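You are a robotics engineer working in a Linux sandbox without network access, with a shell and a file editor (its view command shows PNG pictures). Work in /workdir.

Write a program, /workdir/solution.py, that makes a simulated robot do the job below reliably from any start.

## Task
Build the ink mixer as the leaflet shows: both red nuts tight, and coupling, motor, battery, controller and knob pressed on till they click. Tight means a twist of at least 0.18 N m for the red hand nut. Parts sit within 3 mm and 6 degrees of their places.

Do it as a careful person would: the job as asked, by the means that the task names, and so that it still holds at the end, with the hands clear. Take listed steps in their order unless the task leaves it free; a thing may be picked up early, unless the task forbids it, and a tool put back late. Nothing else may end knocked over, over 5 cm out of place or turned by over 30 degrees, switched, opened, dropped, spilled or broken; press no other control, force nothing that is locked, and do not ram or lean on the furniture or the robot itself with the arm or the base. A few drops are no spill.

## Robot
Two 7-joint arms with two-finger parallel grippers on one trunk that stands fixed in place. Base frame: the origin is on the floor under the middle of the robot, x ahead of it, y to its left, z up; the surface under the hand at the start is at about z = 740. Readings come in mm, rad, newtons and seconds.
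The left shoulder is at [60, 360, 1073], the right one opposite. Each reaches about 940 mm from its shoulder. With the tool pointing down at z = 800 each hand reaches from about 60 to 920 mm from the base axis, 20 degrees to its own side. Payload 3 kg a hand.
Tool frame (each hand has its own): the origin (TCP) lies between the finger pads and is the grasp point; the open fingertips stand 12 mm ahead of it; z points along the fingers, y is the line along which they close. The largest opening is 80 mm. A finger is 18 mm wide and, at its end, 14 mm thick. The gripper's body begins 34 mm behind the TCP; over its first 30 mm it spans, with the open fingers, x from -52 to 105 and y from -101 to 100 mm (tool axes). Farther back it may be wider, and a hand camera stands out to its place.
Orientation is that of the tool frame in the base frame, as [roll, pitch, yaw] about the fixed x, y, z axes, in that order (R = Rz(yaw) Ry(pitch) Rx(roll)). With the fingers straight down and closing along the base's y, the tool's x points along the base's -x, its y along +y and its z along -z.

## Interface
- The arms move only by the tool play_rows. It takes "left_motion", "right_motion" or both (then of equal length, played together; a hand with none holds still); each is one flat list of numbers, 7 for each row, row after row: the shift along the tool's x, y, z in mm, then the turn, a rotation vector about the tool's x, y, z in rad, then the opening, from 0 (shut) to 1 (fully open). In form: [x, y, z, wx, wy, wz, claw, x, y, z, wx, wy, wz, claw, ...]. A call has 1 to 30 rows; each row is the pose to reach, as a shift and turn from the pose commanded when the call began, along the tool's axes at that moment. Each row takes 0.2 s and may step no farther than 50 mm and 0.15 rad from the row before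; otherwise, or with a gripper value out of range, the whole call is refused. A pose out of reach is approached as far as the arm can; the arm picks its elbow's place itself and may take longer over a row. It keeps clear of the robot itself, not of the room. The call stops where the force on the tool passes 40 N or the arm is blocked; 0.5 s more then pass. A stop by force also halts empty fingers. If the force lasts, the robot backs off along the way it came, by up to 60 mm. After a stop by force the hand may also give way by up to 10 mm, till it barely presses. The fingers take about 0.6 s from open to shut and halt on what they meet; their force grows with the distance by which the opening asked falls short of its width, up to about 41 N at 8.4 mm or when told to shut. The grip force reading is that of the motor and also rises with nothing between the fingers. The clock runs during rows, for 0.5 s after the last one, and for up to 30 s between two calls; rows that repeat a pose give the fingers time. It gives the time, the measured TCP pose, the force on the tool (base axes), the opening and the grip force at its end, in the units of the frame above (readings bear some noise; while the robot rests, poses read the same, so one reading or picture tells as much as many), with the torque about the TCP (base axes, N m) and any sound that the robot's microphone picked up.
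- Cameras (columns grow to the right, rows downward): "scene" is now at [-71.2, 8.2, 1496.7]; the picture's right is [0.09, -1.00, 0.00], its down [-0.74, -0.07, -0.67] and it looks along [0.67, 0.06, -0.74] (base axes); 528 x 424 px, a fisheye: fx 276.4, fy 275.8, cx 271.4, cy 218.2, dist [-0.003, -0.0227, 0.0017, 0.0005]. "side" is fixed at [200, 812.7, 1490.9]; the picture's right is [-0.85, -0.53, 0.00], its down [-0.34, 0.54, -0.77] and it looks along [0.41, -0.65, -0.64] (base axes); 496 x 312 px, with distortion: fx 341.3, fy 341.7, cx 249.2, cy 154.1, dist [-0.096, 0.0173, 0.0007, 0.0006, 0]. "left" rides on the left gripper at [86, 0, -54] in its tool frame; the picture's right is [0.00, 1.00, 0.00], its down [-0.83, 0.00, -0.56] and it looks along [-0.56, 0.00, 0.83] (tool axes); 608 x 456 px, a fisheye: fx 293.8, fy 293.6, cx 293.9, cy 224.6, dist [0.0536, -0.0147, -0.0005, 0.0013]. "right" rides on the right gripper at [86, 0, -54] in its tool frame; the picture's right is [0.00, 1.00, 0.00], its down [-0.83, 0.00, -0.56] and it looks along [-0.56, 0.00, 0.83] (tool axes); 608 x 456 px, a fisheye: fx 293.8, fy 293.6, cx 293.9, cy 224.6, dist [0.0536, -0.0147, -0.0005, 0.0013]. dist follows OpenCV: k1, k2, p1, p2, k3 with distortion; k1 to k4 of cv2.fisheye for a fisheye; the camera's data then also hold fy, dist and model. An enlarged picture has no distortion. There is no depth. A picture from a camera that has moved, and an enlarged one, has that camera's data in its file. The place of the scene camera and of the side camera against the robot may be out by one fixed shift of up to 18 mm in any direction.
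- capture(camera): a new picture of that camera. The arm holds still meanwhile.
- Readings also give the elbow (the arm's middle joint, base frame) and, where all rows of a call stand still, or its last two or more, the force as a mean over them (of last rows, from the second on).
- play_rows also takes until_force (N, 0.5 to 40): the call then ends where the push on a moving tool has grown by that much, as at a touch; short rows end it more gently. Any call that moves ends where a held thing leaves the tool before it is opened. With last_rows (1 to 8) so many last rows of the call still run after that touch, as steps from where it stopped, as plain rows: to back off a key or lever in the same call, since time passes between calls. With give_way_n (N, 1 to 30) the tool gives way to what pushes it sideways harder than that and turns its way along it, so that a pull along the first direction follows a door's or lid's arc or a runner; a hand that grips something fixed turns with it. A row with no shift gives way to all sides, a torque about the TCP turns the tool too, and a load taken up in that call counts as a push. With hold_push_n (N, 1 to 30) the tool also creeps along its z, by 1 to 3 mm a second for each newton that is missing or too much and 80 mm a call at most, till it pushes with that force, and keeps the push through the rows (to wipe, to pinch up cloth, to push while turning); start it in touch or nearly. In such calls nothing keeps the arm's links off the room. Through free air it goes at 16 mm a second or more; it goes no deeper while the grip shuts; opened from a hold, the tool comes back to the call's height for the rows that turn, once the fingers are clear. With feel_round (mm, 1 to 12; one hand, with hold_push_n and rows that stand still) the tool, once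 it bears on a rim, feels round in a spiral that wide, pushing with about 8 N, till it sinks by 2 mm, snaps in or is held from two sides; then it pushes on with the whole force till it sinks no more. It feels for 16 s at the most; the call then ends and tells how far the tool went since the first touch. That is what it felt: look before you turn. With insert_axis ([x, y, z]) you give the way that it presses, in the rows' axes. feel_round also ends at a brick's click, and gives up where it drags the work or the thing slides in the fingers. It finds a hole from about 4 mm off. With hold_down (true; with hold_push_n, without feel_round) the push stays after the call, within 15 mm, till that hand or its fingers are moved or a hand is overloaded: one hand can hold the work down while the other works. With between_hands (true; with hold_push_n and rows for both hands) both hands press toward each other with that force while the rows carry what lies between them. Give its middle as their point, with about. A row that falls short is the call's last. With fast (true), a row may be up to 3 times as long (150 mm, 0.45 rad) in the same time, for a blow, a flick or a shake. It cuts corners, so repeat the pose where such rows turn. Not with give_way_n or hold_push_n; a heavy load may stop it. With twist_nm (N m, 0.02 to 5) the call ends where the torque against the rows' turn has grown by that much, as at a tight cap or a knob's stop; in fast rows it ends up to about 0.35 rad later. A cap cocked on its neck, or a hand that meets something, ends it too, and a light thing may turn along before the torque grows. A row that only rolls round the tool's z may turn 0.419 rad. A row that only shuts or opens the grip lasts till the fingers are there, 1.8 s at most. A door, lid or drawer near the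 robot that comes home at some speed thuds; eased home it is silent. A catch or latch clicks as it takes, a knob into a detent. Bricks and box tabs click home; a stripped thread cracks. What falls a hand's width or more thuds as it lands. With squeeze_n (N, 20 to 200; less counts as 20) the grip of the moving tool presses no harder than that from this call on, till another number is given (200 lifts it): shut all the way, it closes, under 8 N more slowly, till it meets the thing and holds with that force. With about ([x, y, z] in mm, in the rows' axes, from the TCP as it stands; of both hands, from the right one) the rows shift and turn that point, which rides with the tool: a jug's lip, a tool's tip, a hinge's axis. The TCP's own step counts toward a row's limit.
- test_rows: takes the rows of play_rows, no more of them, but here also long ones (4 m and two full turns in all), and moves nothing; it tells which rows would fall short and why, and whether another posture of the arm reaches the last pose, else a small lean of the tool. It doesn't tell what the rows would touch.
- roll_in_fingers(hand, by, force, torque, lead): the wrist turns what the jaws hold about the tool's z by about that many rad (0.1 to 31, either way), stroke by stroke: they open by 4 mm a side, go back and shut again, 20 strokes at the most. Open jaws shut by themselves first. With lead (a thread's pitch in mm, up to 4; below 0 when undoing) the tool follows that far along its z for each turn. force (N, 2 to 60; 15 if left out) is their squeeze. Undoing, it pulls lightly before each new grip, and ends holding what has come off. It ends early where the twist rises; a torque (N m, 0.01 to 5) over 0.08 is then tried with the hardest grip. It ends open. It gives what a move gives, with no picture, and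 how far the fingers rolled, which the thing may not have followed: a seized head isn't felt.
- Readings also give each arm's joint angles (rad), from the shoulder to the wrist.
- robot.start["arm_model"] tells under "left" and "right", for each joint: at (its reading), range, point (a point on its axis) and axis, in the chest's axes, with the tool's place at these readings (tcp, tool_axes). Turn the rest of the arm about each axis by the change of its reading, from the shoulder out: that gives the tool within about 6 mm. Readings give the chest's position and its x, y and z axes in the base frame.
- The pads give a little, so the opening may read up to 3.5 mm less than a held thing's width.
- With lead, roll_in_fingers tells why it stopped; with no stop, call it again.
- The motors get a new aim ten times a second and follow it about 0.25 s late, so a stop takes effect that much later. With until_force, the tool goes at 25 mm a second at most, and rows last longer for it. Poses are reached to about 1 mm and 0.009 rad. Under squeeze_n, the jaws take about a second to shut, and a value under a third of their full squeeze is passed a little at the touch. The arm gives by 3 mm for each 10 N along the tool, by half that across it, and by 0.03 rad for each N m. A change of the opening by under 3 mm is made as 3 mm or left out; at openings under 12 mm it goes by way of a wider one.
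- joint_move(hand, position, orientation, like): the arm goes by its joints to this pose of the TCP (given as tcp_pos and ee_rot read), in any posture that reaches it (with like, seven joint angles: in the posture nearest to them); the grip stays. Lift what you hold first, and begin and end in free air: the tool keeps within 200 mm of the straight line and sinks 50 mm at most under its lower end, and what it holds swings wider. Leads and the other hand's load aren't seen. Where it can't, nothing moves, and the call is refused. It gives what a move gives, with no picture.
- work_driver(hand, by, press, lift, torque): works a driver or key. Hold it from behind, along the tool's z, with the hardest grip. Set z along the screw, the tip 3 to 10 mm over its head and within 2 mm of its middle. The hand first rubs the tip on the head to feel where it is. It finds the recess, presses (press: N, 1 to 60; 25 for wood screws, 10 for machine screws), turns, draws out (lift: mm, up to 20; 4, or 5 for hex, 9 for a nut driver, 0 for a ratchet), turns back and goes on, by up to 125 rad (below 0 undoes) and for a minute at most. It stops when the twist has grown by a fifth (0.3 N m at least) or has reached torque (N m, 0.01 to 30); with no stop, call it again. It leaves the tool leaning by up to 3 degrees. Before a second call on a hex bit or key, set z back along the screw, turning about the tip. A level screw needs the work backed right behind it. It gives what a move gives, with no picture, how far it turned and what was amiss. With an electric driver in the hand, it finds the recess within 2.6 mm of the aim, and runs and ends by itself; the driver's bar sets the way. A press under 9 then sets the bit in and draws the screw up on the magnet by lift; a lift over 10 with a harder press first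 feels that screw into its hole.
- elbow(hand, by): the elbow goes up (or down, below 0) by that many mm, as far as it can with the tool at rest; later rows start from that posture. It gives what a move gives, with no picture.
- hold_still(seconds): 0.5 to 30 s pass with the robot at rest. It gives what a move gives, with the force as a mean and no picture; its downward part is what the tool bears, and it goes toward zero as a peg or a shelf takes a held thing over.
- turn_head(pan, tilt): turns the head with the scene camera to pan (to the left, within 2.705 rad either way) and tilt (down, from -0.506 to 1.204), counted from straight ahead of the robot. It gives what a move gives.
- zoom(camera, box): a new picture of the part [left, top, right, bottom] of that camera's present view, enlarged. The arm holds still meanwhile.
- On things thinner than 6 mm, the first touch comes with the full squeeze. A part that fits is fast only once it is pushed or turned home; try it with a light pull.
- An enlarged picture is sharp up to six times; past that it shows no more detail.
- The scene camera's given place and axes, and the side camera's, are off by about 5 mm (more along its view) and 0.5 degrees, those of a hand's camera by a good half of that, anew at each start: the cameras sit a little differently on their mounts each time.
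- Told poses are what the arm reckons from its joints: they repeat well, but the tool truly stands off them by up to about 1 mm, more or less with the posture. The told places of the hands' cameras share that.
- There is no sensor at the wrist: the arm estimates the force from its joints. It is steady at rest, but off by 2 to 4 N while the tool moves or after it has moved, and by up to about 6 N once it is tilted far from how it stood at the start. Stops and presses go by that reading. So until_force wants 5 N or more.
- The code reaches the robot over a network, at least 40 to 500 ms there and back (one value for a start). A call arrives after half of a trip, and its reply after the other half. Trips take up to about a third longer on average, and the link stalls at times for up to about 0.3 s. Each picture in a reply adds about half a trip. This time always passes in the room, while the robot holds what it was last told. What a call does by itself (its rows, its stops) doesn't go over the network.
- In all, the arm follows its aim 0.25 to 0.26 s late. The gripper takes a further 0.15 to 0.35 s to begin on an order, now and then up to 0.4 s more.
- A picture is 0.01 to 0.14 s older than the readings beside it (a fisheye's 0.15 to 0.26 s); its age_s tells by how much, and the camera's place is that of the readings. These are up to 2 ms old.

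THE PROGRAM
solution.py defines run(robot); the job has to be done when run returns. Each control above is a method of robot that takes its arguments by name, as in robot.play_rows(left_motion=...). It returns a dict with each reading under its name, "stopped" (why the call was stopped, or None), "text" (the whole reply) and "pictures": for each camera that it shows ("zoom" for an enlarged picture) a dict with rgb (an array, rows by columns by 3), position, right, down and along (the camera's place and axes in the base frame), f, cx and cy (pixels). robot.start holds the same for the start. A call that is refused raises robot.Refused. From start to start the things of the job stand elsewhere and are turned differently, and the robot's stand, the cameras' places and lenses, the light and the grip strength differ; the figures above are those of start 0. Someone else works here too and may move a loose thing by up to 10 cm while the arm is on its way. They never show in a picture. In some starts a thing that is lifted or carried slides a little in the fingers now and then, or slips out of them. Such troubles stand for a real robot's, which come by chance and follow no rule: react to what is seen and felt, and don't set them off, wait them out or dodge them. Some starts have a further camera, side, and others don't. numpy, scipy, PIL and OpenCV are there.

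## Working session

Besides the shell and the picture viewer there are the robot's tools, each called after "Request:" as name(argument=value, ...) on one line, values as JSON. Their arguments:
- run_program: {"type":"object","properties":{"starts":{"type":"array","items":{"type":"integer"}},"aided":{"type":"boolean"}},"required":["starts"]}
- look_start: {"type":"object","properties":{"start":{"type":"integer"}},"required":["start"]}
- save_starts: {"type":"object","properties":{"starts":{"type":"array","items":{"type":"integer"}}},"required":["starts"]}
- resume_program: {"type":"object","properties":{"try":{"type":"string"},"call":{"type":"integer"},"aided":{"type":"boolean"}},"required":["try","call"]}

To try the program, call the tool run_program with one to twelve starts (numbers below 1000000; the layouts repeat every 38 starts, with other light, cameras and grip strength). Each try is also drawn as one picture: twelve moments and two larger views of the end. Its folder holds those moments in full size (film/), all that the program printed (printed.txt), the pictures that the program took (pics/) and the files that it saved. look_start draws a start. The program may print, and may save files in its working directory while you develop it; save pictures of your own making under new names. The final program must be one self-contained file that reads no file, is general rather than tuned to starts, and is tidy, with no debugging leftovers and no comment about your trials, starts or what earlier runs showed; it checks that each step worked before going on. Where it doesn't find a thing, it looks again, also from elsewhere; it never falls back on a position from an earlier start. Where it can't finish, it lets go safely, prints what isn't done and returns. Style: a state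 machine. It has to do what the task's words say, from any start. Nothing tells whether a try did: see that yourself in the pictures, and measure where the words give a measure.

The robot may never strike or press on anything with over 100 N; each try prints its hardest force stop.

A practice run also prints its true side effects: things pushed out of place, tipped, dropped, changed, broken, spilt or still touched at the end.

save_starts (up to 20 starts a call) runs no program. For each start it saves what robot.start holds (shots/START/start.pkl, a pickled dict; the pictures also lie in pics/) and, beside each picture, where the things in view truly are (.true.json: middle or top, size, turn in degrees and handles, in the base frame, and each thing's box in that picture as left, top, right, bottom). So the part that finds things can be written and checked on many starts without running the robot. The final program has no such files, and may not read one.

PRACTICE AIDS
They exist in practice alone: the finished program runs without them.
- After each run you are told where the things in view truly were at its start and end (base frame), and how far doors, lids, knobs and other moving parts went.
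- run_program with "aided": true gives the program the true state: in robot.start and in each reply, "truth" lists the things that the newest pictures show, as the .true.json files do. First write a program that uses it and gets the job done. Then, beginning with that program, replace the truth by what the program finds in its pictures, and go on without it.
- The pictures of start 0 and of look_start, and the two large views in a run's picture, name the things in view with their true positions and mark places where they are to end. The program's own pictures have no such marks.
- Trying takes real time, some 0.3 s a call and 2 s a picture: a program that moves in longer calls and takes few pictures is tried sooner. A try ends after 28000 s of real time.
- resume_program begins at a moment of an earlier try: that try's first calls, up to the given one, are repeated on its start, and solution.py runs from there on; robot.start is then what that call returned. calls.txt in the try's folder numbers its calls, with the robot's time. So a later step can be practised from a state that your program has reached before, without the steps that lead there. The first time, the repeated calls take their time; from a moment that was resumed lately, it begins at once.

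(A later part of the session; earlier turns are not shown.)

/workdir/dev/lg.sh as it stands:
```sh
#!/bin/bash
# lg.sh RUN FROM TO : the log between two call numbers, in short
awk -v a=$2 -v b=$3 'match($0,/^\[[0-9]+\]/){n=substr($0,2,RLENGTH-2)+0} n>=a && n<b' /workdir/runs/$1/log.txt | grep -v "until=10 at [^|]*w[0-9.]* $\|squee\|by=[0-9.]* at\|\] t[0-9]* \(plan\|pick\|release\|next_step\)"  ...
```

```bash
cd /workdir && cat src/30_arm.py src/40_plan.py | cut -c1-200 | head -c 29500
```

```text
# ------------------------------------------------------------------ arms

DOWN = pose(rotation=np.diag([-1.0, 1.0, -1.0]))
WIDE, GENTLE = 80.0, 0.33


def tool_at(position, yaw=0.0, pitch=0.0):
    """A tool pose pointing down, turned by yaw and then pitched about its closing line."""
    return pose(position) @ turn("z", yaw) @ DOWN @ turn("y", pitch)


class Linkage:
    """The kinematics of one arm, for many postures at a time."""

    def __init__(self, model, chest):
        self.axes = np.array(model["axis"]) @ chest[:3, :3].T
        self.points = place(chest, np.array(model["point"]))
        self.rest = np.array(model["at"])
        self.low, self.high = np.array(model["range"]).T
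        self.tool = chest @ pose(model["tcp"], Rotation.from_matrix(np.array(model["tool_axes"]).T).as_matrix())
        self.skews = np.cross(np.eye(3)[None], unit(self.axes)[:, None])

    def forward(self, joints):
        """The tool's poses, and the joints' axes and points."""
        rotation, origin = np.tile(np.eye(3), (len(joints), 1, 1)), np.zeros((len(joints), 3))
        axes, points = [], []
        for axis, point, skew, angle in zip(self.axes, self.points, self.skews, (joints - self.rest).T):
            axes.append(rotation @ axis)
            points.append(rotation @ point + origin)
            angle = angle[:, None, None]
            rotation = rotation @ (np.eye(3) + np.sin(angle) * skew + (1 - np.cos(angle)) * (skew @ skew))
            origin = points[-1] - rotation @ point
        tools = np.tile(np.eye(4), (len(joints), 1, 1))
        tools[:, :3, :3], tools[:, :3, 3] = rotation, origin
        return tools @ self.tool, np.stack(axes, 1), np.stack(points, 1)

    def solve(self, targets, seed=None, rounds=30):
        """Elbow-up postures for tool poses, and by how many mm each misses."""
        if seed is None:
            bearing = heading(targets[:, :3, 3] - self.points[0]) * self.axes[0, 2]
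            seed = np.tile((0, 0.4, 0, 1.9, 0, 0.9, 0), (len(targets), 1)) + np.outer(bearing, np.eye(7)[0])
            x = np.einsum("nij,ni->nj", self.forward(seed)[0][:, :3, :3], targets[:, :3, 0])
            seed[:, 6] += heading(x) * self.roll_sign
        joints = np.broadcast_to(seed, (len(targets), 7)).copy()
        middle, half = (self.high + self.low) / 2, (self.high - self.low) / 2
        for _ in range(rounds):
            tools, axes, points = self.forward(joints)
            error = np.c_[(targets[:, :3, 3] - tools[:, :3, 3]) / 300, vector_of(targets[:, :3, :3] @ tools[:, :3, :3].transpose(0, 2, 1))]
            jacobian = np.concatenate([np.cross(axes, tools[:, None, :3, 3] - points) / 300, axes], 2)
            ease = -0.3 * ((joints - middle) / half) ** 7 * (1, 1, 1, 0, 1, 1, 0) - 0.1 * joints * (0, 0, 1, 0, 0.3, 0, 0)
            wanted = error - np.einsum("nji,nj->ni", jacobian, ease)
            gram = jacobian.transpose(0, 2, 1) @ jacobian + 1e-3 * np.eye(6)
            step = ease + (jacobian @ np.linalg.solve(gram, wanted[..., None]))[..., 0]
            joints += step * np.minimum(1, 0.4 / (np.abs(step).max(1, keepdims=True) + 1e-9))
            joints[:, :6] = np.clip(joints[:, :6], self.low[:6] + 0.05, self.high[:6] - 0.05)
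        joints[:, 6] = middle[6] + wrap(joints[:, 6] - middle[6])
        return joints, 300 * length(error)

    def lifted(self, joints, height):
        """A posture with the same wrist angles and the tool straight above, at a height."""
        joints = joints[None].copy()
        goal = np.r_[self.forward(joints)[0][0, :2, 3], height]
        for _ in range(12):
            tool, axes, points = (each[0] for each in self.forward(joints))
            step = np.linalg.lstsq(np.cross(axes[:4], tool[:3, 3] - points[:4]).T, goal - tool[:3, 3], 0.05)[0]
            joints[0, :4] += step * min(1, 0.15 / (length(step) + 1e-9))
            joints = joints.clip(self.low + 0.05, self.high - 0.05)
        return joints[0]

    def balls(self, joints):
        """The centres of balls, BALL mm in radius, that fill the wrist and the forearm."""
        _, axes, points = self.forward(joints)
        wrist, across = points[:, 5], axes[:, 5]
        return np.stack([wrist + along * (points[:, 3] - wrist) + aside * across
                         for along, width in ((0, 65), (0.25, 65), (0.5, 45), (0.75, 45), (1, 60)) for aside in (-width, width)], 1)

    @property
    def roll_sign(self):
        return np.sign(dot(self.axes[6], self.tool[:3, 2]))


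class Link:
    """The line to the robot. Keeps the newest readings and the sounds heard."""

    def __init__(self, robot):
        self.robot, self.reply, self.sounds = robot, robot.start, []

    def call(self, control, **arguments):
        try:
            self.reply = {**self.reply, **getattr(self.robot, control)(**arguments)}
        except self.robot.Refused as refusal:
            self.reply = {**self.reply, "stopped": "refused", "text": str(refusal)}
        for line in self.reply["text"].lower().splitlines():
            if line.startswith("heard"):
                self.sounds += re.findall("snap|click|pop", line)
        return self.reply


class Arm:
    """One arm with its gripper and camera."""

    def __init__(self, link, side):
        start = link.reply
        self.link, self.side = link, side
        self.linkage = Linkage(start["arm_model"][side], pose(start["chest position"], np.array(start["chest axes"]).T))
        self.shoulder = self.linkage.points[1]
        self.home = tool_at((540, 580 if side == "left" else -580, 1060))
        self.opening, self.jammed = WIDE, False
        self.camera, self.lens = Camera(), start["pictures"][side]
        self.eye = inverse(self.tool) @ Picture(self.lens, self.camera).told

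    def reading(self, name):
        return np.array(self.link.reply[f"{self.side}_{name}"], float)

    @property
    def tool(self):
        return pose(self.reading("tcp_pos"), Rotation.from_euler("xyz", self.reading("ee_rot")).as_matrix())

    @property
    def width(self):
        return float(self.reading("gripper_width"))

    @property
    def joints(self):
        return self.reading("joint angles")

    def span(self, points):
        """How far points are from the shoulder, seen from above."""
        return length((points - self.shoulder)[..., :2])

    def burden(self, tools, costs, relief, spare=14):
        """Adds to costs how awkward tool poses are; infinite where the arm has no room or no reach to spare."""
        linkage, targets = self.linkage, tools.copy()
        targets[:, :3, 3] += spare * (unit((tools[:, :3, 3] - self.shoulder) * (1, 1, 0)) + UP)
        wrist = self.span(targets[:, :3, 3] - 210 * targets[:, :3, 2])
        strain, near = np.full(len(tools), np.inf), np.flatnonzero((wrist < 850) & np.isfinite(costs))
        if len(near):
            joints, miss = linkage.solve(targets[near])
            used = np.abs(2 * joints - linkage.high - linkage.low) / (linkage.high - linkage.low)
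            room = relief.ball_room(linkage.balls(joints)) - 15
            strain[near] = np.where((miss < 5) & (used[:, 6] < 0.93) & (room > 5),
                                    np.maximum(miss - 1, 0) + 2 * (used[:, 4:] ** 8).sum(1) + (np.maximum(wrist[near] - 680, 0) / 100) ** 2
                                    + np.maximum(60 - room, 0) / 20, np.inf)
        return costs + strain

    def play(self, frames, **options):
        """Plays tool poses as rows. Tells whether they ran to their end, and notes if a joint ran to its own."""
        for first in range(0, len(frames), 30):
            steps = inverse(self.tool) @ np.array(frames[first:first + 30])
            rows = np.c_[steps[:, :3, 3], vector_of(steps), np.full(len(steps), self.opening / WIDE)]
            reply = self.link.call("play_rows", **{f"{self.side}_motion": rows.ravel().tolist()}, **options)
            self.jammed = "at its end" in reply["text"]
            if reply["stopped"] or "out of reach" in reply["text"]:
                return False
        return True

    def path(self, start, target, pace=1.0):
        """Eased poses on a straight line, rolling the way that the wrist allows."""
        tilt = vector_of(swing(start[:3, 2], target[:3, 2]))
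        roll = heading((rotation_of(tilt) @ start[:3, :3]).T @ target[:3, 0])
        way = target[:3, 3] - start[:3, 3]
        if abs(roll) > 0.3:
            wrist = self.linkage.solve(np.array([start, target]))[0][:, 6]
            wrist[0] = self.joints[6] + wrap(wrist[0] - self.joints[6])
            roll += 2 * np.pi * round((self.linkage.roll_sign * (wrist[1] - wrist[0]) - roll) / (2 * np.pi))
        cruise = max(length(way) / 36, np.hypot(length(tilt), roll) / 0.115) / pace
        speeds = np.ones(1) if cruise < 0.3 else np.r_[0.5, np.ones(int(cruise)), 0.5]
        return [pose(start[:3, 3] + s * way, rotation_of(s * tilt) @ start[:3, :3]) @ turn("z", s * roll)
                for s in np.cumsum(speeds) / speeds.sum()]

    def move(self, target, pace=1.0, rest=0, **options):
        return self.play(self.path(self.tool, target, pace) + [target] * rest, **options)

    def travel(self, target, relief, load=None, opening=None):
        """Goes to a pose through free air, a second time from home if the arm jams. Tells whether it got there.

        load are points in the tool's frame; they get room to slide. A new opening is made once the hand is up.
        """
        if self.hop(target, relief, load, opening):
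            return True
        return self.jammed and self.unwind() and self.hop(target, relief, load, opening)

    def hop(self, target, relief, load, opening):
        """Goes up, across above everything on the way, and gently down."""
        opening = self.opening if opening is None else min(opening, WIDE)
        start, points = self.tool, hand_skin(max(self.width, opening))
        points = points if load is None else np.vstack([points, load])
        route = np.array([start] + self.path(start, target, 3 / 8))
        room = np.minimum(relief.grown(14).room(route, points),
                          relief.ball_room(self.linkage.balls(self.linkage.solve(route)[0])) - 20)
        level = (route[:, 2, 3] - room).max() + (12 if load is None else 32)
        if load is None and length(target[:2, 3] - start[:2, 3]) > 220:
            level = max(level, TABLE + 165)
        up, over = (shift(z=max(level - end[2, 3], 0)) @ end for end in (start, target))
        rise, descends, rest = self.path(start, up), level > target[2, 3], [target] * 2
        if opening != self.opening and room[0] < 0:
            if not self.play(rise):
                return False
            rise = []
        self.opening = opening
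        if not self.play(rise + self.path(up, over) + ([] if descends else rest)):
            return False
        if (self.raise_elbow() or descends) and not self.move(target, GENTLE, rest=2):
            return False
        if 3 < self.misses(target) < 25:
            self.move(target, GENTLE, rest=2)
        return self.misses(target) < 6

    def raise_elbow(self):
        """Lifts an elbow that has wandered down. Tells whether it had."""
        sag = self.linkage.forward(self.linkage.solve(self.tool[None])[0])[2][0, 3, 2] - self.reading("elbow")[2]
        if sag > 25:
            self.link.call("elbow", hand=self.side, by=float(sag))
        return sag > 25

    def twisted(self, limit):
        """Whether the arm has wound itself up by more than an angle."""
        return np.abs(self.joints[[0, 2, 4]]).max() > limit

    def unwind(self):
        """Goes home into the plain posture. The hand swings wide on the way, so it is lifted first."""
        if self.tool[2, 3] < self.home[2, 3] - 30:
            joints = self.linkage.lifted(self.joints, self.home[2, 3] + 20)
            if not self.swing_to(self.linkage.forward(joints[None])[0][0], joints):
                return False
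        return self.swing_to(self.home, self.linkage.solve(self.home[None])[0][0])

    def swing_to(self, tool, joints):
        angles = Rotation.from_matrix(tool[:3, :3]).as_euler("xyz")
        return not self.link.call("joint_move", hand=self.side, position=tool[:3, 3].tolist(),
                                  orientation=angles.tolist(), like=joints.tolist())["stopped"]

    def misses(self, target):
        error = inverse(target) @ self.tool
        return length(error[:3, 3]) + 100 * length(vector_of(error))

    def lift(self, height, **options):
        return self.move(shift(z=height) @ self.tool, **options)

    def push(self, force, rows=3, **options):
        """Pushes straight down with a force."""
        self.play([self.tool] * rows, hold_push_n=force, insert_axis=(-self.tool[2, :3]).tolist(), **options)

    def jaws(self, opening, **options):
        self.opening = float(np.clip(opening, 0, WIDE))
        self.play([self.tool] * 2, **options)

    def blinds(self):
        """The fingers and the palm, as things that hide others."""
        finger = shift(y=self.width / 2)
        return [(FINGER, self.tool @ finger), (FINGER, self.tool @ turn("z", np.pi) @ finger), (PALM, self.tool)]

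    def look(self):
        data = self.link.call("capture", camera=self.side)["pictures"][self.side]
        return Picture(data, self.camera, self.blinds())

    def zoom(self, points, margin=10.0):
        """An enlarged picture of the place round some points."""
        view = Picture(self.lens, self.camera)
        view.told = self.tool @ self.eye
        pixels = view.pixels(points)
        size = np.array(view.rgb.shape[1::-1])
        middle = ((pixels.min(0) + pixels.max(0)) / 2).clip(40, size - 40)
        half = np.clip(np.ptp(pixels, axis=0).max() / 2 + margin * view.scale(points.mean(0)), size[0] / 12, 200)
        box = np.r_[np.maximum(middle - half, 0), np.minimum(middle + half, size)]
        data = self.link.call("zoom", camera=self.side, box=box.tolist())["pictures"]["zoom"]
        return Picture(data, self.camera, self.blinds())

    def viewpoint(self, point, distance, yaw, pitch=0.0):
        """The tool pose that has a point a little above the middle of the camera's view."""
        tool = tool_at((0, 0, 0), yaw, pitch)
        return pose(point - place(tool @ self.eye, distance * np.array([0, -0.12, 1]))) @ tool


# ------------------------------------------------------------------ planning

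PICK_GAP, RELEASE_GAP = 9.0, 5.0
RING, HOOK = np.array([HUB, 0, 28.0]), 14.0


def tilt_of(tools):
    """How far tools point from straight down, in degrees."""
    return np.degrees(np.arccos(np.clip(-tools[..., 2, 2], -1, 1)))


def tilt_cost(tools):
    return np.where(tilt_of(tools) < 66, (tilt_of(tools) / 25) ** 2, np.inf)


class Hold:
    """Tool poses in a part's frame that differ only by a turn about its axis, and their costs."""

    def __init__(self, grip, turns, grasps, costs):
        self.grip, self.turns, self.grasps, self.costs = grip, turns, grasps, costs


class Move:
    """A way to bring a part to a goal: the arm, the tool's pose in the part's frame and the grip."""

    def __init__(self, arm, grasp, grip, goal):
        self.arm, self.grasp, self.grip, self.goal = arm, grasp, grip, goal


class Planner:
    """Chooses grasps, free spots and viewpoints that the arms can reach and that touch nothing."""

    def __init__(self, bench, arms):
        self.bench, self.arms, self.failed = bench, arms, []

    def holds(self, part, pitches, goal_lean):
        """The ways to hold a part as it lies, first those that are cheap there and at the goal."""
        holds = []
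        for grip in GRIPS[part.name]:
            turns = grip.turns
            if len(turns) > 2 and abs(part.frame[2, 2]) < 0.995:
                turns = heading(np.cross(UP @ part.frame[:3, :3], UP)) + np.radians(np.arange(0, 360, 15))
            spins = np.array([shift(*grip.at) @ turn("z", angle) for angle in turns])
            low, high = grip.z
            line = np.outer(np.arange(low + 0.5, high), UP)
            for pitch in np.radians(pitches):
                for height in np.r_[np.arange(high + 6, high - 12, -2), np.arange(high - 16, low - 8, -5)]:
                    for back in (0, 3, 6, 9) if abs(np.sin(pitch)) > 0.3 else (0,):
                        grasp = tool_at((0, 0, height), 0, pitch) @ shift(z=-back)
                        x, _, z = local(grasp, line).T
                        bite = ((np.abs(x) < 8.5) & (z > -6) & (z < 12)).sum()
                        if bite < 6:
                            continue
                        tools = part.frame @ spins @ grasp
                        askew = np.abs(tools[:, 2, 1])
                        costs = (0.3 * (min(len(line), 16) - min(bite, 16)) + 0.12 * back + tilt_cost(tools)
                                 + length((tools[:, :3, 3] - part.middle)[:, :2]) / 30
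                                 + np.where(askew < 0.4, 10 * askew ** 2, np.inf))
                        if np.isfinite(costs.min()):
                            holds.append(Hold(grip, turns, spins @ grasp, costs))
        return sorted(holds, key=lambda hold: hold.costs.min() + ((tilt_of(hold.grasps[0]) - goal_lean) / 30) ** 2)

    def crowding(self, tools, costs, opening, reliefs):
        """Adds a cost for how near the hand comes to things and to poses that failed; infinite where it would touch."""
        costs, points = costs.copy(), hand_skin(min(opening, WIDE))
        for failed in self.failed:
            change = inverse(failed) @ tools
            costs += 8 * np.exp(-(length(change[:, :3, 3]) / 60) ** 2 - (length(vector_of(change)) / 0.6) ** 2)
        for relief, cost in zip(reliefs, (np.inf, 1.5, 0.7)):
            some = np.isfinite(costs)
            if some.any():
                costs[some] += np.where(relief.room(tools[some], points) < 1.5, cost, 0)
        return costs

    def pair(self, part, pitches, ends_for, goal_lean=0):
        """The cheapest move found. ends_for gives a hold's tool poses at the goal, with a cost for each grasp."""
        around = self.bench.relief(part)
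        there = around.grown(2), around.grown(6), around.grown(12)
        here = self.bench.relief().grown(2), *there[1:]
        moves = []
        for hold in self.holds(part, pitches, goal_lean):
            if len(moves) >= 10 or any(total < hold.costs.min() + 1 for total, _ in moves):
                break
            ends, links = ends_for(hold)
            if not len(ends):
                continue
            tools = part.frame @ hold.grasps
            picks = self.crowding(tools, hold.costs, hold.grip.width + 2 * PICK_GAP, here)
            wanted = np.where(np.isfinite((picks[:, None] + links).min(0)), tilt_cost(ends), np.inf)
            puts = self.crowding(ends, wanted, hold.grip.width + 2 * RELEASE_GAP, there)
            for arm in self.arms if np.isfinite(puts.min()) else ():
                totals = arm.burden(tools, picks, here[0])[:, None] + links
                totals += arm.burden(ends, np.where(np.isfinite(totals.min(0)), puts, np.inf), there[0], 30)
                a, b = np.unravel_index(totals.argmin(), totals.shape)
                if np.isfinite(totals[a, b]):
                    moves.append((totals[a, b], Move(arm, hold.grasps[a], hold.grip, ends[b] @ inverse(hold.grasps[a]))))
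        return min(moves, key=lambda each: each[0], default=(0, None))[1]

    def allows(self, arm, tool, part, opening):
        """Whether an arm reaches a tool pose with the hand touching nothing but a part."""
        relief = self.bench.relief(part)
        return relief.room(tool[None], hand_skin(opening))[0] > -1 and np.isfinite(arm.burden(tool[None], np.zeros(1), relief)[0])

    def to_seat(self, step, seat):
        """A move that takes a step's part straight to its seat, or None."""
        part = step.part

        def ends_for(hold):
            ends = shift(z=step.drop) @ seat @ hold.grasps
            roll = wrap(heading(ends[:, :3, 0]) - heading((part.frame @ hold.grasps)[:, :3, 0])[:, None])
            same = np.abs(wrap(hold.turns - hold.turns[:, None], part.kind.period)) < 0.01 if part.kind.period > 3 else True
            return ends, np.where(same, 0.1 * np.abs(roll), np.inf)

        if lean(part.frame) > (0.15 if step.finish == "screw" else 0.6):
            return None
        return self.pair(part, (0,) if step.finish == "screw" else (0, -8, 8, -15, 15, -22, 22, -30, 30), ends_for)

    def to_free_spot(self, part, seat, shun=None):
        """A move that stands a part up within reach of its seat, or None.

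        It may be let go leaning, best where it doesn't fall back against the palm.
        One that is upside down is first laid down; one that lies badly is first laid elsewhere.
        """
        spots, prices = self.free_spots(part, seat, shun)
        now, shares = lean(part.frame), np.linspace(0, 1, 4)

        def ends_for(hold):
            grasp = hold.grasps[hold.costs.argmin()]
            hand = place(grasp, hand_skin(hold.grip.width))
            for share, angle in zip(shares, leans):
                frame = min((pose(rotation=rotation_of(a * grasp[:3, 1])) for a in (angle, -angle)), key=lambda f: tilt_of(f @ grasp))
                foot = min(place(frame, part.shape.points), key=lambda point: point[2])
                if tilt_of(frame @ grasp) < 66 and place(frame, hand)[:, 2].min() > foot[2] + 1.5:
                    goals = spots @ shift(*-place(frame, part.shape.centre)[:2], -foot[2]) @ frame
                    outward = unit((goals[:, :3, 3] - self.nearest(goals[0, :3, 3]).shoulder) * (1, 1, 0))
                    costs = prices + 4 * share ** 2 + 4 * (angle > 1) * np.abs(dot(goals[:, :3, 2], outward))
                    if angle < 1 and part.shape.distance(local(upright(frame, foot), place(frame @ grasp, HAND_SKIN))).min() < 4:
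                        costs += 3
                    return goals @ grasp, np.tile(costs, (len(hold.turns), 1))
            return [], None

        tries = [np.radians(90 + 28 * shares) if now > 2.2 else part.kind.righting * shares]
        if 0.6 < now <= 2.2:
            tries += [np.pi - tries[0]] * part.kind.reversible + [[now]]
        for leans in tries if len(spots) else ():
            move = self.pair(part, range(-180, 180, 6) if now > 0.6 else range(-54, 55, 6), ends_for, np.degrees(leans[0]))
            if move:
                return move
        return None

    def press_point(self, part):
        """An arm and its tool pose, if there is one, with the fingertips on a part's top."""
        tools = np.array([tool_at(part.middle, yaw) for yaw in np.radians(range(0, 360, 10))])
        tools[:, 2, 3] -= self.bench.relief().room(tools, hand_skin(HOOK))
        around = self.bench.relief(part)
        costs = self.crowding(shift(z=-4) @ tools, np.zeros(len(tools)), HOOK, [around.grown(margin) for margin in (0, 4, 8)])
        costs = np.array([arm.burden(tools, costs, around) for arm in self.arms])
        side, best = np.unravel_index(costs.argmin(), costs.shape)
        return self.arms[side], tools[best] if np.isfinite(costs.min()) else None

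    def nearest(self, point):
        return min(self.arms, key=lambda arm: arm.span(point))

    def hook(self):
        """An arm and its tool pose, if there is one, with the fingers in the stand's ring."""
        ring, relief = place(self.bench.stand.frame, RING), self.bench.relief()
        tools = np.array([tool_at(ring, yaw, pitch) for yaw in np.radians(range(0, 360, 5)) for pitch in np.radians(range(-15, 16, 5))])
        costs = self.crowding(tools, tilt_cost(tools), HOOK, [Relief(relief.grown(margin).heights - 10) for margin in (2, 8, 13)])
        arm = self.nearest(ring)
        costs = arm.burden(tools, costs, relief)
        return arm, tools[costs.argmin()] if np.isfinite(costs.min()) else None

    def stand_route(self, tool, *without):
        """The shifts, step by step, that slide the hooked stand within reach of both arms, and how bad its place then is."""
        stand = self.bench.stand
        relief = self.bench.relief(stand, *without)
        offsets = np.moveaxis(np.mgrid[-340:41:10, -250:251:10, :1][..., 0], 0, -1).astype(float)
        room = Relief.depths((relief.heights < TABLE + 2) & self.bench.top)
        room = room.at(offsets[:, :, None] + stand.points[stand.shape.points[:, 2] < 1]).min(-1)
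        steps = np.where(length(offsets) < 1, 0, np.inf).astype(np.float32)
        hand = relief.grown(10).room(np.array([pose(each) @ tool for each in offsets.reshape(-1, 3)]), hand_skin(WIDE))
        free = (room >= min(14, room[steps == 0][0] - 1)) & (hand.reshape(room.shape) > 5) | (steps == 0)
        for _ in range(45):
            steps = np.where(free, np.minimum(steps, cv2.erode(steps, np.ones((3, 3), np.uint8)) + 1), np.inf).astype(np.float32)
        ends = stand.middle + offsets
        spans = np.array([arm.span(ends) for arm in self.arms])
        costs = (steps / 15 + np.maximum(530 - ends[..., 0], 0) / 25
                 + np.maximum(spans - 680, 0).sum(0) / 25 + np.maximum(spans.min(0) - 640, 0) / 5)
        for part in self.bench.loose(*without):
            costs += np.maximum(190 - length((ends - part.middle)[..., :2]), 0) ** 2 / 1500
        route = [np.unravel_index(costs.argmin(), costs.shape)]
        while steps[route[-1]]:
            before = (steps == steps[route[-1]] - 1) & (length(offsets - offsets[route[-1]]) < 15)
            route.append(np.unravel_index(np.where(before, length(offsets), np.inf).argmin(), costs.shape))
        return np.array([offsets[cell] for cell in route[::-1]]), costs.min()

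    def lane(self, tool):
        """The points that the stand would pass over if no loose part lay in its way, and what that would gain."""
        shifts, cost = self.stand_route(tool, *self.bench.loose())
        return (self.bench.stand.points[::4] + shifts[:, None]).reshape(-1, 3), self.stand_route(tool)[1] - cost

    def free_spots(self, part, seat, shun):
        """Level places with room round them and away from the points to shun, at several yaws, and their costs."""
        relief = self.bench.relief(part)
        step = cv2.morphologyEx(relief.heights, cv2.MORPH_GRADIENT, np.ones((3, 3), np.uint8)) > 3
        low, top = relief.heights < BOARD + 2, self.bench.top
        even, room, inland = (Relief.depths(free) for free in (top & low & ~step, top & low, top))
        spots = Relief.grid(20).reshape(-1, 3)
        spots[:, 2] = relief.at(spots)
        reach = length(part.shape.points[:, :2] - part.shape.centre[:2]).max()
        fitters = [arm for arm in self.arms if arm.span(seat[:3, 3]) < 720] or [self.nearest(seat[:3, 3])]
        spans = np.min([arm.span(spots) for arm in fitters], 0)
        costs = (length(spots - part.middle) / 400 + np.abs(spans - 540) / 150
                 + np.maximum(reach + 100 - room.at(spots), 0) / 25 + np.maximum(200 - inland.at(spots), 0) / 100)
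        costs[(even.at(spots) < reach + 14) | (spans > 740) | (length(spots - part.middle) < 50)] = np.inf
        if shun is not None:
            costs[gaps(spots, shun) < 100 + reach] = np.inf
        frames, prices = [], []
        while len(frames) < 96 and np.isfinite(costs.min()):
            spot = spots[costs.argmin()]
            frames += [pose(spot) @ turn("z", yaw) for yaw in np.radians(range(0, 360, 30))]
            prices += [costs.min()] * 12
            costs[length(spots - spot) < 70] = np.inf
        return np.array(frames), np.array(prices)

    def viewpoint(self, arm, point, points, earlier, distance, without=()):
        """A tool pose from which some points are well seen, from another side than in earlier pictures."""
        tools = np.array([arm.viewpoint(point, distance + more, yaw, pitch) for more in (0, 35, 75, 130)
                          for pitch in (-0.15, 0.15) for yaw in np.radians(range(0, 360, 20))])
        eyes = (tools @ arm.eye)[:, :3, 3]
        sights = unit(eyes - point)
        costs = length(eyes - point) / 60 + sights[:, 2] + length(tools[:, :3, 3] - arm.tool[:3, 3]) / 400
        for picture in earlier:
            costs += 4 * np.exp(-(length(sights - unit(picture.eye - point)) / 0.7) ** 2)
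        relief = self.bench.relief()
        costs = self.crowding(shift(z=-10) @ tools, costs, WIDE, [relief.grown(12)])
        some = points[::1 + len(points) // 40]
        for shape, frame in self.bench.others(*without):
            if length(place(frame, shape.centre) - point) < shape.radius + 150:
                costs += [4 * shape.hides(local(frame, some), local(frame, eye), -1).mean() for eye in eyes]
        costs = arm.burden(tools, costs, relief)
        return tools[costs.argmin()] if np.isfinite(costs.min()) else None
```

```bash
cd /workdir && tail -n 60 src/40_plan.py; dev/lg.sh 035_start148 179 640 160 | head -150
```

```text
        for _ in range(45):
            steps = np.where(free, np.minimum(steps, cv2.erode(steps, np.ones((3, 3), np.uint8)) + 1), np.inf).astype(np.float32)
        ends = stand.middle + offsets
        spans = np.array([arm.span(ends) for arm in self.arms])
        costs = (steps / 15 + np.maximum(530 - ends[..., 0], 0) / 25
                 + np.maximum(spans - 680, 0).sum(0) / 25 + np.maximum(spans.min(0) - 640, 0) / 5)
        for part in self.bench.loose(*without):
            costs += np.maximum(190 - length((ends - part.middle)[..., :2]), 0) ** 2 / 1500
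        route = [np.unravel_index(costs.argmin(), costs.shape)]
        while steps[route[-1]]:
            before = (steps == steps[route[-1]] - 1) & (length(offsets - offsets[route[-1]]) < 15)
            route.append(np.unravel_index(np.where(before, length(offsets), np.inf).argmin(), costs.shape))
        return np.array([offsets[cell] for cell in route[::-1]]), costs.min()

    def lane(self, tool):
        """The points that the stand would pass over if no loose part lay in its way, and what that would gain."""
        shifts, cost = self.stand_route(tool, *self.bench.loose())
        return (self.bench.stand.points[::4] + shifts[:, None]).reshape(-1, 3), self.stand_route(tool)[1] - cost

    def free_spots(self, part, seat, shun):
        """Level places with room round them and away from the points to shun, at several yaws, and their costs."""
        relief = self.bench.relief(part)
        step = cv2.morphologyEx(relief.heights, cv2.MORPH_GRADIENT, np.ones((3, 3), np.uint8)) > 3
        low, top = relief.heights < BOARD + 2, self.bench.top
        even, room, inland = (Relief.depths(free) for free in (top & low & ~step, top & low, top))
        spots = Relief.grid(20).reshape(-1, 3)
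        spots[:, 2] = relief.at(spots)
        reach = length(part.shape.points[:, :2] - part.shape.centre[:2]).max()
        fitters = [arm for arm in self.arms if arm.span(seat[:3, 3]) < 720] or [self.nearest(seat[:3, 3])]
        spans = np.min([arm.span(spots) for arm in fitters], 0)
        costs = (length(spots - part.middle) / 400 + np.abs(spans - 540) / 150
                 + np.maximum(reach + 100 - room.at(spots), 0) / 25 + np.maximum(200 - inland.at(spots), 0) / 100)
        costs[(even.at(spots) < reach + 14) | (spans > 740) | (length(spots - part.middle) < 50)] = np.inf
        if shun is not None:
            costs[gaps(spots, shun) < 100 + reach] = np.inf
        frames, prices = [], []
        while len(frames) < 96 and np.isfinite(costs.min()):
            spot = spots[costs.argmin()]
            frames += [pose(spot) @ turn("z", yaw) for yaw in np.radians(range(0, 360, 30))]
            prices += [costs.min()] * 12
            costs[length(spots - spot) < 70] = np.inf
        return np.array(frames), np.array(prices)

    def viewpoint(self, arm, point, points, earlier, distance, without=()):
        """A tool pose from which some points are well seen, from another side than in earlier pictures."""
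        tools = np.array([arm.viewpoint(point, distance + more, yaw, pitch) for more in (0, 35, 75, 130)
                          for pitch in (-0.15, 0.15) for yaw in np.radians(range(0, 360, 20))])
        eyes = (tools @ arm.eye)[:, :3, 3]
        sights = unit(eyes - point)
        costs = length(eyes - point) / 60 + sights[:, 2] + length(tools[:, :3, 3] - arm.tool[:3, 3]) / 400
        for picture in earlier:
            costs += 4 * np.exp(-(length(sights - unit(picture.eye - point)) / 0.7) ** 2)
        relief = self.bench.relief()
        costs = self.crowding(shift(z=-10) @ tools, costs, WIDE, [relief.grown(12)])
        some = points[::1 + len(points) // 40]
        for shape, frame in self.bench.others(*without):
            if length(place(frame, shape.centre) - point) < shape.radius + 150:
                costs += [4 * shape.hides(local(frame, some), local(frame, eye), -1).mean() for eye in eyes]
        costs = arm.burden(tools, costs, relief)
        return tools[costs.argmin()] if np.isfinite(costs.min()) else None
NO PLAN
[179] t479 make_room lid
[179] t479 locate spacer
recognise [181, 183] [719.6, 370.3, 747.2] L0.0 sh0.89 ev199 sc0.57 rival [728.5, 376.1, 754.9] L86.3 sh0.28 ev-43 sc0.17
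STAGE left w24 z62 tilt 0->0 lean 0->0 to [560.0, 610.0]
[189] t517 set_down spacer
measure_hold [192] True sh0.96 d[-0.3, -0.0, -0.4] rot[-2.0, 4.0, -0.0]
#193 l until=8 at [559.6, 610.1, 806.5] F[0.0, 1.0, 2.0] w23.7 
#194 l until=5 at [560.0, 609.9, 802.1] F[1.0, 2.0, 1.0] w23.7 row 6: TOUCH
[196] t531 locate lid
recognise [198, 200] [937.0, 461.2, 747.2] L0.0 sh0.85 ev225 sc0.57 rival [933.7, 461.0, 767.8] L169.0 sh0.43 ev28 sc0.30
STAGE left w58 z20 tilt 42->42 lean 0->0 to [620.0, 730.0]
[207] t561 set_down lid
measure_hold [211] True sh0.97 d[-0.1, -0.0, -0.3] rot[-0.0, -19.0, -0.0]
#212 l until=8 at [618.5, 730.8, 765.6] F[1.0, 1.0, 2.0] w56.4 
#213 l until=5 at [619.4, 732.1, 759.9] F[-1.0, 1.0, 1.0] w56.4 row 7: TOUCH
[215] t583 locate lid
recognise [217, 219] [620.7, 730.8, 739.6] L0.0 sh0.90 ev249 sc0.68 rival [620.7, 730.8, 761.6] L179.8 sh0.54 ev108 sc0.41
SEAT left w58 z23 tilt -22->-22 lean 0->0 to [600.0, 43.0]
[225] t610 carry lid
measure_hold [228] True sh0.85 d[-0.5, 0.0, -0.3] rot[3.0, 6.0, -0.0]
track_mixer [228] True sh0.72 d[-0.3, 0.1, 0.2] rot[0.0, 0.0, 1.0]
[228] t618 insert lid
#230 l until=7 at [598.6, 44.7, 879.4] F[0.0, -0.0, 1.0] w56.4 
#231 l until=7 at [597.5, 43.1, 839.9] F[1.0, 1.0, 0.0] w56.4 
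[233] t629 check lid
track_mixer [235, 237] True sh0.72 d[0.5, -0.0, -0.4] rot[-1.0, -3.0, -2.0]
seat error [-0.2, 1.3, -0.3] [599.3, 42.6, 817.3] L0.0 sh0.85 ev201 sc0.64 
[237] t642 locate spacer
recognise [240, 242] [560.3, 609.1, 739.4] L0.0 sh0.87 ev188 sc0.56 rival [562.0, 679.4, 760.3] L86.2 sh0.34 ev-24 sc0.19
SEAT left w24 z78 tilt -0->0 lean 0->0 to [633.0, -13.0]
[248] t672 carry spacer
measure_hold [251] True sh0.93 d[-0.3, -0.1, 0.3] rot[-1.0, 6.0, 0.0]
track_mixer [251] True sh0.78 d[-0.2, 0.1, -0.2] rot[2.0, 3.0, 1.0]
[251] t680 insert spacer
#253 l until=7 at [632.8, -13.0, 831.1] F[-0.0, 1.0, 3.0] w23.9 row 5: TOUCH
[255] t692 check spacer
track_mixer [257, 261] True sh0.78 d[0.2, -0.3, 0.4] rot[-3.0, -1.0, -0.0]
seat error [0.1, 0.1, -0.4] [632.6, -13.3, 753.5] L0.0 sh0.88 ev180 sc0.43 
[261] t707 locate spacer
recognise [264, 268] [692.7, 620.9, 751.5] L89.7 sh0.85 ev212 sc0.58 rival [684.8, 576.6, 749.8] L3.2 sh0.16 ev-64 sc0.10
STAGE left w24 z61 tilt 36->-51 lean 90->3 to [559.0, 612.0]
[275] t744 set_down spacer
measure_hold [279] True sh0.96 d[0.2, 0.1, -0.6] rot[-2.0, 0.0, 1.0]
#280 l until=8 at [557.5, 613.7, 806.7] F[-0.0, -0.0, 0.0] w22.6 
#281 l until=5 at [557.9, 613.2, 801.0] F[0.0, 1.0, 2.0] w22.6 row 6: TOUCH
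[283] t762 locate spacer
recognise [285, 287] [558.6, 612.0, 739.4] L0.0 sh0.85 ev179 sc0.54 rival [558.8, 678.7, 764.5] L83.8 sh0.32 ev-30 sc0.18
SEAT left w24 z78 tilt -0->0 lean 0->0 to [559.0, 117.0]
[293] t788 carry spacer
measure_hold [296] True sh0.87 d[-0.5, -0.2, 0.7] rot[2.0, 6.0, -0.0]
track_mixer [296] True sh0.74 d[-0.2, -0.3, -1.0] rot[3.0, 1.0, -3.0]
[296] t794 insert spacer
#298 l until=7 at [559.0, 117.1, 831.8] F[1.0, 1.0, 4.0] w23.9 
[300] t806 check spacer
track_mixer [302, 304] True sh0.72 d[-0.1, 0.3, 0.9] rot[-1.0, -1.0, 1.0]
seat error [-0.4, -0.1, -0.3] [558.6, 116.8, 753.3] L0.0 sh0.90 ev188 sc0.50 
[304] t817 locate bridge
recognise [308, 310] [882.9, -246.3, 747.4] L0.1 sh0.80 ev1500 sc0.59 rival [902.8, -245.2, 747.5] L0.2 sh0.62 ev802 sc0.44
SEAT right w32 z16 tilt 8->8 lean 0->0 to [595.0, 52.0]
[316] t850 carry bridge
measure_hold [319] True sh0.77 d[0.4, 0.3, -0.2] rot[0.0, -1.0, -1.0]
track_mixer [319] True sh0.95 d[-0.3, -0.3, -0.3] rot[0.0, 1.0, 4.0]
[319] t856 insert bridge
#321 r until=7 at [577.2, 83.7, 857.1] F[-4.0, 1.0, 1.0] w31.7 
[323] t864 check bridge
track_mixer [325, 327] True sh0.66 d[0.5, 0.2, 0.4] rot[-1.0, -3.0, 0.0]
seat error [0.3, -0.0, -0.4] [595.1, 52.2, 841.4] L0.1 sh0.74 ev1269 sc0.52 
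[327] t876 locate bush
recognise [331, 333] [716.7, 415.2, 747.8] L0.0 sh0.87 ev135 sc0.62 rival [709.2, 406.4, 756.6] L75.3 sh0.48 ev24 sc0.34
SEAT left w28 z23 tilt 0->0 lean 0->0 to [600.0, 44.0]
[339] t911 carry bush
measure_hold [342] True sh0.84 d[-1.3, -0.0, 0.4] rot[1.0, -8.0, -0.0]
track_mixer [342] True sh0.77 d[0.2, 0.2, 0.3] rot[1.0, -0.0, -2.0]
[342] t918 insert bush
#344 l until=7 at [601.0, 43.7, 881.1] F[1.0, -0.0, 2.0] w26.3 
#345 l until=7 at [600.4, 43.7, 870.2] F[2.0, 1.0, 2.0] w26.3 row 2: TOUCH
[347] t927 check bush
track_mixer [349, 351] True sh0.77 d[-0.1, -0.1, -0.4] rot[-1.0, 1.0, -1.0]
seat error [-0.7, 0.3, 0.1] [600.3, 42.9, 843.4] L0.0 sh0.84 ev107 sc0.59 
[351] t941 locate nut
recognise [355, 359] [697.7, -215.9, 747.7] L0.0 sh0.82 ev119 sc0.59 rival [697.6, -216.0, 771.9] L179.7 sh0.52 ev42 sc0.38
SEAT right w28 z14 tilt 0->0 lean 0->0 to [632.0, -13.0]
[365] t977 carry nut
measure_hold [368] True sh0.73 d[-0.3, 0.1, 0.4] rot[-1.0, 16.0, 0.0]
track_mixer [368] True sh0.68 d[-0.6, -0.5, 0.0] rot[-1.0, 1.0, 3.0]
[368] t982 insert nut
#370 r until=7 at [632.8, -13.8, 872.9] F[-2.0, 1.0, 0.0] w27.8 row 2: TOUCH
#371 r hold_=10 feel_=4 at [632.8, -13.8, 872.9] F[-0.0, 2.0, 1.0] w27.8 went: [0.0, 0.0, 0.0] | row 3: SANK
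#372 r until=7 at [632.8, -13.8, 872.9] F[-0.0, 1.0, 0.0] w27.8 row 1: TOUCH
[372] t994 screw nut
#373 r by=31 lead=1.25 torqu=0.3 at [632.4, -14.0, 868.8] F[-1.0, 1.0, 1.0] w43.9 fingers rolled: 19.373 | strokes: 7
#374 r by=31 lead=1.25 torqu=0.3 at [631.8, -13.6, 866.2] F[-1.0, -0.0, 0.0] w43.4 fingers rolled: 15.708 | strokes: 6
#375 r by=31 lead=1.25 torqu=0.3 at [632.0, -14.0, 866.2] F[-1.0, -1.0, 0.0] w42.4 fingers rolled: 2.356 | strokes: 3 | stopped: TWIST
[377] t1152 check nut
track_mixer [379, 381] True sh0.76 d[-0.4, -0.3, 0.2] rot[2.0, -1.0, -10.0]
seat error [-0.2, -0.9, -0.4] [631.7, -14.0, 851.7] L0.0 sh0.81 ev115 sc0.60 fast
[381] t1163 locate nut
recognise [385, 387] [539.3, 429.7, 739.5] L0.0 sh0.84 ev127 sc0.62 rival [539.5, 429.7, 763.6] L179.2 sh0.53 ev49 sc0.38
SEAT left w28 z16 tilt -0->0 lean 0->0 to [558.0, 117.0]
[393] t1196 carry nut
measure_hold [396] True sh0.78 d[-0.7, -0.1, 0.6] rot[-1.0, 4.0, 0.0]
track_mixer [396] True sh0.68 d[0.1, 0.3, 0.3] rot[-1.0, -0.0, -3.0]
[396] t1201 insert nut
#398 l until=7 at [558.3, 117.0, 874.6] F[4.0, -0.0, 2.0] w27.8 row 2: TOUCH
#399 l hold_=10 feel_=4 at [558.3, 117.0, 874.5] F[1.0, 3.0, 4.0] w27.8 went: [0.0, 0.0, 0.0] | row 3: SANK
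#400 l until=7 at [558.3, 117.0, 874.5] F[2.0, 2.0, 3.0] w27.8 row 1: TOUCH
[400] t1213 screw nut
#401 l by=31 lead=1.25 torqu=0.3 at [558.2, 116.9, 871.7] F[2.0, 0.0, 1.0] w43.9 fingers rolled: 19.024 | strokes: 7
#402 l by=31 lead=1.25 torqu=0.3 at [558.1, 117.6, 869.7] F[1.0, 2.0, 1.0] w43.9 fingers rolled: 15.708 | strokes: 6
#403 l by=31 lead=1.25 torqu=0.3 at [557.6, 116.7, 870.2] F[1.0, 1.0, -0.0] w43.2 fingers rolled: 4.555 | strokes: 4 | stopped: TWIST
[405] t1383 check nut
track_mixer [407, 409] True sh0.76 d[0.0, 0.1, -0.6] rot[1.0, -1.0, 6.0]
seat error [-0.2, -0.1, -0.3] [557.9, 117.0, 851.3] L0.0 sh0.81 ev117 sc0.60 fast
[409] t1394 locate coupling
recognise [412, 414] [640.6, 505.2, 747.7] L0.0 sh0.86 ev135 sc0.60 rival [641.1, 506.9, 764.0] L174.3 sh0.40 ev0 sc0.28
SEAT left w24 z15 tilt 0->0 lean 0->0 to [600.0, 43.0]
[420] t1426 carry coupling
measure_hold [423] True sh0.92 d[-0.3, 0.2, 0.5] rot[-1.0, 19.0, 0.0]
track_mixer [423] True sh0.80 d[0.3, -0.2, 0.1] rot[-2.0, -2.0, -1.0]
[423] t1433 insert coupling
#425 l until=7 at [600.4, 42.6, 883.7] F[2.0, -0.0, 0.0] w22.6 row 2: TOUCH
[425] t1438 press coupling
#426 l until=30 at [601.1, 42.0, 874.5] F[-4.0, 6.0, 26.0] w22.6 heard: snap
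[428] t1448 check coupling
track_mixer [430, 432] True sh0.72 d[-0.7, 0.3, 0.1] rot[3.0, 4.0, 2.0]
seat error [0.3, -0.2, 0.1] [600.0, 43.3, 862.0] L0.0 sh0.82 ev128 sc0.60 fast
[432] t1458 locate motor
recognise [435, 437] [663.7, 328.2, 772.5] L91.6 sh0.75 ev457 sc0.55 rival [561.3, 282.2, 769.9] L88.5 sh0.48 ev108 sc0.33
STAGE left w48 z63 tilt -32->60 lean 92->0 to [560.0, 290.0]
[444] t1488 set_down motor
measure_hold [447] True sh0.85 d[0.2, 0.1, 0.1] rot[1.0, 3.0, 0.0]
#448 l until=8 at [559.7, 289.8, 807.6] F[2.0, -1.0, -0.0] w46.3 
#449 l until=5 at [560.6, 290.3, 802.8] F[2.0, -1.0, 2.0] w46.3 row 6: TOUCH
[451] t1503 locate motor
recognise [455, 457] [560.8, 290.5, 739.9] L0.1 sh0.76 ev532 sc0.53 rival [561.0, 290.9, 819.3] L179.6 sh0.41 ev17 sc0.29
SEAT left w48 z53 tilt -0->0 lean 0->0 to [599.0, 43.0]
[464] t1537 carry motor
measure_hold [467] True sh0.71 d[0.1, -0.1, 0.6] rot[0.0, -13.0, 0.0]
track_mixer [467] True sh0.74 d[0.2, -0.6, -0.5] rot[-4.0, -2.0, -3.0]
[467] t1542 insert motor
#469 l until=7 at [598.9, 43.3, 905.7] F[3.0, 1.0, -2.0] w48.1 row 2: TOUCH
[469] t1550 press motor
#470 l until=30 at [599.0, 43.7, 904.5] F[1.0, -0.0, 1.0] w48.1 heard: snap | row 16: TOUCH
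[472] t1557 check motor
track_mixer [474, 476] True sh0.76 d[0.3, 0.8, 0.2] rot[5.0, -1.0, 1.0]
seat error [-0.0, -0.1, 0.6] [599.2, 43.4, 851.9] L0.0 sh0.72 ev443 sc0.52 fast
[476] t1569 locate battery
recognise [480, 484] [754.0, -375.7, 762.5] L90.0 sh0.88 ev280 sc0.64 rival [715.7, -371.7, 762.8] L91.8 sh0.53 ev79 sc0.38
STAGE right w50 z17 tilt 36->-31 lean 90->23 to [680.0, -338.0]
```

```bash
cd /workdir && dev/lg.sh 035_start148 476 640 200 | tail -n 75; awk 'length > 125 {print FILENAME": "FNR": "length}' src/*.py
```

```text
[476] t1569 locate battery
recognise [480, 484] [754.0, -375.7, 762.5] L90.0 sh0.88 ev280 sc0.64 rival [715.7, -371.7, 762.8] L91.8 sh0.53 ev79 sc0.38
STAGE right w50 z17 tilt 36->-31 lean 90->23 to [680.0, -338.0]
[491] t1608 set_down battery
measure_hold [495] True sh0.92 d[0.3, -0.1, 0.2] rot[2.0, -4.0, -0.0]
#496 r until=8 at [680.4, -332.9, 775.5] F[1.0, 2.0, 0.0] w49.9 
#497 r until=5 at [680.1, -332.6, 769.5] F[1.0, 2.0, 0.0] w49.9 row 7: TOUCH
[499] t1624 locate battery
recognise [502, 504] [681.0, -346.3, 747.6] L0.1 sh0.84 ev303 sc0.52 rival [681.0, -345.4, 784.2] L177.9 sh0.75 ev189 sc0.42
SEAT right w50 z30 tilt 15->15 lean 0->0 to [550.0, 16.0]
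[511] t1652 carry battery
measure_hold [514] True sh0.67 d[-0.5, 0.3, -0.6] rot[-2.0, -21.0, 1.0]
track_mixer [514] True sh0.80 d[0.1, -0.5, -0.0] rot[0.0, -1.0, 2.0]
[514] t1660 insert battery
#516 r until=7 at [550.6, 15.5, 886.3] F[-1.0, 3.0, 2.0] w49.9 row 2: TOUCH
#517 r hold_=10 feel_=4 at [550.0, 14.9, 883.8] F[-6.0, -2.0, 10.0] w49.9 went: [-0.4, -0.7, -2.4]
#518 r until=7 at [550.3, 15.0, 882.9] F[-2.0, 3.0, -0.0] w49.9 row 1: TOUCH
[518] t1683 press battery
#519 r until=30 at [550.4, 15.4, 881.5] F[-1.0, 1.0, 1.0] w49.9 heard: snap | row 17: TOUCH
[521] t1691 check battery
track_mixer [524, 527] True sh0.75 d[-0.3, 0.4, 0.2] rot[-1.0, -1.0, 1.0]
seat error [-0.1, 0.1, 0.2] [550.1, 15.4, 851.4] L0.0 sh0.77 ev193 sc0.51 fast
[527] t1706 locate controller
recognise [530, 532] [701.8, -141.8, 747.8] L0.0 sh0.87 ev210 sc0.64 rival [701.8, -141.7, 769.8] L179.3 sh0.90 ev186 sc0.66
recognise [530, 532, 535] [701.9, -141.8, 747.7] L0.0 sh0.87 ev315 sc0.70 rival [701.9, -141.8, 769.7] L179.8 sh0.90 ev279 sc0.73
recognise [530, 532, 535, 537] [701.9, -141.8, 747.7] L0.1 sh0.88 ev412 sc0.74 rival [701.8, -141.7, 769.7] L179.7 sh0.90 ev361 sc0.77
STAGE right w30 z18 tilt -18->-18 lean 0->0 to [560.0, 290.0]
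[543] t1754 set_down controller
measure_hold [546] True sh0.85 d[-0.1, -0.0, 0.0] rot[3.0, 0.0, -1.0]
#547 r until=8 at [560.4, 290.1, 762.8] F[-0.0, 2.0, 2.0] w29.9 
#548 r until=5 at [560.3, 290.6, 758.0] F[-0.0, 1.0, 5.0] w29.9 
[550] t1773 locate controller
recognise [555, 559] [559.4, 290.2, 739.5] L0.1 sh0.86 ev190 sc0.62 rival [559.6, 290.4, 761.5] L178.9 sh0.89 ev154 sc0.64
recognise [555, 559, 561] [559.5, 290.0, 739.6] L0.1 sh0.81 ev255 sc0.64 rival [559.6, 290.4, 761.6] L178.3 sh0.91 ev244 sc0.71
recognise [555, 559, 561, 563] [559.5, 290.0, 739.7] L0.1 sh0.84 ev369 sc0.70 rival [559.7, 290.2, 761.7] L178.9 sh0.88 ev319 sc0.73
SEAT left w40 z24 tilt 22->22 lean 0->0 to [647.0, 71.0]
[570] t1834 carry controller
measure_hold [573] True sh0.71 d[-0.9, 0.2, 0.5] rot[-1.0, -6.0, 0.0]
track_mixer [573] True sh0.83 d[0.0, -0.7, -0.1] rot[-3.0, 1.0, 1.0]
[573] t1841 insert controller
#575 l until=7 at [647.4, 70.2, 879.7] F[2.0, 0.0, 0.0] w39.3 row 2: TOUCH
[575] t1846 press controller
#576 l until=30 at [647.6, 70.6, 875.8] F[2.0, 1.0, 2.0] w39.3 heard: snap | row 17: TOUCH
[578] t1853 check controller
track_mixer [580, 584] True sh0.74 d[0.2, 0.1, 0.1] rot[1.0, 0.0, -4.0]
seat error [-0.0, -0.1, -0.0] [647.9, 70.7, 851.5] L0.0 sh0.85 ev152 sc0.63 fast
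[584] t1867 locate knob
recognise [588, 590] [542.4, -283.8, 739.8] L0.0 sh0.83 ev102 sc0.61 rival [542.5, -283.6, 757.4] L179.1 sh0.63 ev66 sc0.47
SEAT right w24 z16 tilt 8->8 lean 0->0 to [648.0, 71.0]
[596] t1904 carry knob
measure_hold [599] True sh0.84 d[-0.4, 0.1, -0.1] rot[0.0, 2.0, 0.0]
track_mixer [599] True sh0.82 d[-0.1, 0.7, -0.2] rot[4.0, 2.0, 1.0]
[599] t1912 insert knob
#601 r until=7 at [648.3, 70.6, 891.1] F[-1.0, 0.0, 1.0] w22.6 row 2: TOUCH
[601] t1917 press knob
#602 r until=30 at [648.6, 71.0, 890.9] F[-0.0, 0.0, 2.0] w22.6 row 17: TOUCH
#603 r until=35 at [649.6, 71.3, 888.5] F[-0.0, 1.0, 6.0] w22.6 row 21: TOUCH
[605] t1930 check knob
track_mixer [607, 610] True sh0.74 d[-0.5, -0.7, 0.3] rot[-4.0, 3.0, 1.0]
seat error [-0.2, -0.1, 1.1] [648.1, 70.6, 874.9] L0.0 sh0.84 ev104 sc0.61 
[610] t1942 press_home knob
#615 l until=8 at [648.2, 71.0, 905.6] F[1.0, 2.0, 2.0] w13.8 row 5: TOUCH
#616 l until=30 at [648.7, 70.8, 904.4] F[3.0, 2.0, 4.0] w14.0 heard: snap | row 18: TOUCH
[617] t1968 check knob
track_mixer [620, 623] True sh0.78 d[0.3, 0.1, 0.2] rot[-1.0, -1.0, -1.0]
seat error [0.1, 0.2, -0.3] [647.9, 70.9, 873.8] L0.0 sh0.84 ev105 sc0.63 fast
[623] t1984 review 
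track_mixer [625, 627, 630] True sh0.70 d[0.2, 0.2, -0.4] rot[2.0, -3.0, -1.0]
[630] t2006 finish 
src/15_parts.py: 70: 130
src/15_parts.py: 76: 131
src/20_vision.py: 40: 130
src/20_vision.py: 88: 128
src/20_vision.py: 128: 128
src/20_vision.py: 129: 127
src/20_vision.py: 174: 142
src/25_bench.py: 134: 131
src/25_bench.py: 185: 133
src/25_bench.py: 190: 127
src/25_bench.py: 193: 128
src/25_bench.py: 205: 129
src/25_bench.py: 229: 126
src/25_bench.py: 239: 129
src/25_bench.py: 254: 130
src/25_bench.py: 263: 133
src/25_bench.py: 280: 129
src/25_bench.py: 281: 126
src/25_bench.py: 283: 131
src/30_arm.py: 49: 139
src/30_arm.py: 76: 132
src/30_arm.py: 143: 139
src/40_plan.py: 104: 130
src/40_plan.py: 133: 134
src/40_plan.py: 139: 129
src/40_plan.py: 158: 126
src/40_plan.py: 169: 136
src/40_plan.py: 170: 130
src/40_plan.py: 186: 129
src/45_scout.py: 9: 126
src/45_scout.py: 62: 134
src/45_scout.py: 87: 127
src/45_scout.py: 93: 131
src/50_job.py: 68: 138
src/50_job.py: 117: 126
src/50_job.py: 236: 134
src/50_job.py: 315: 129
```

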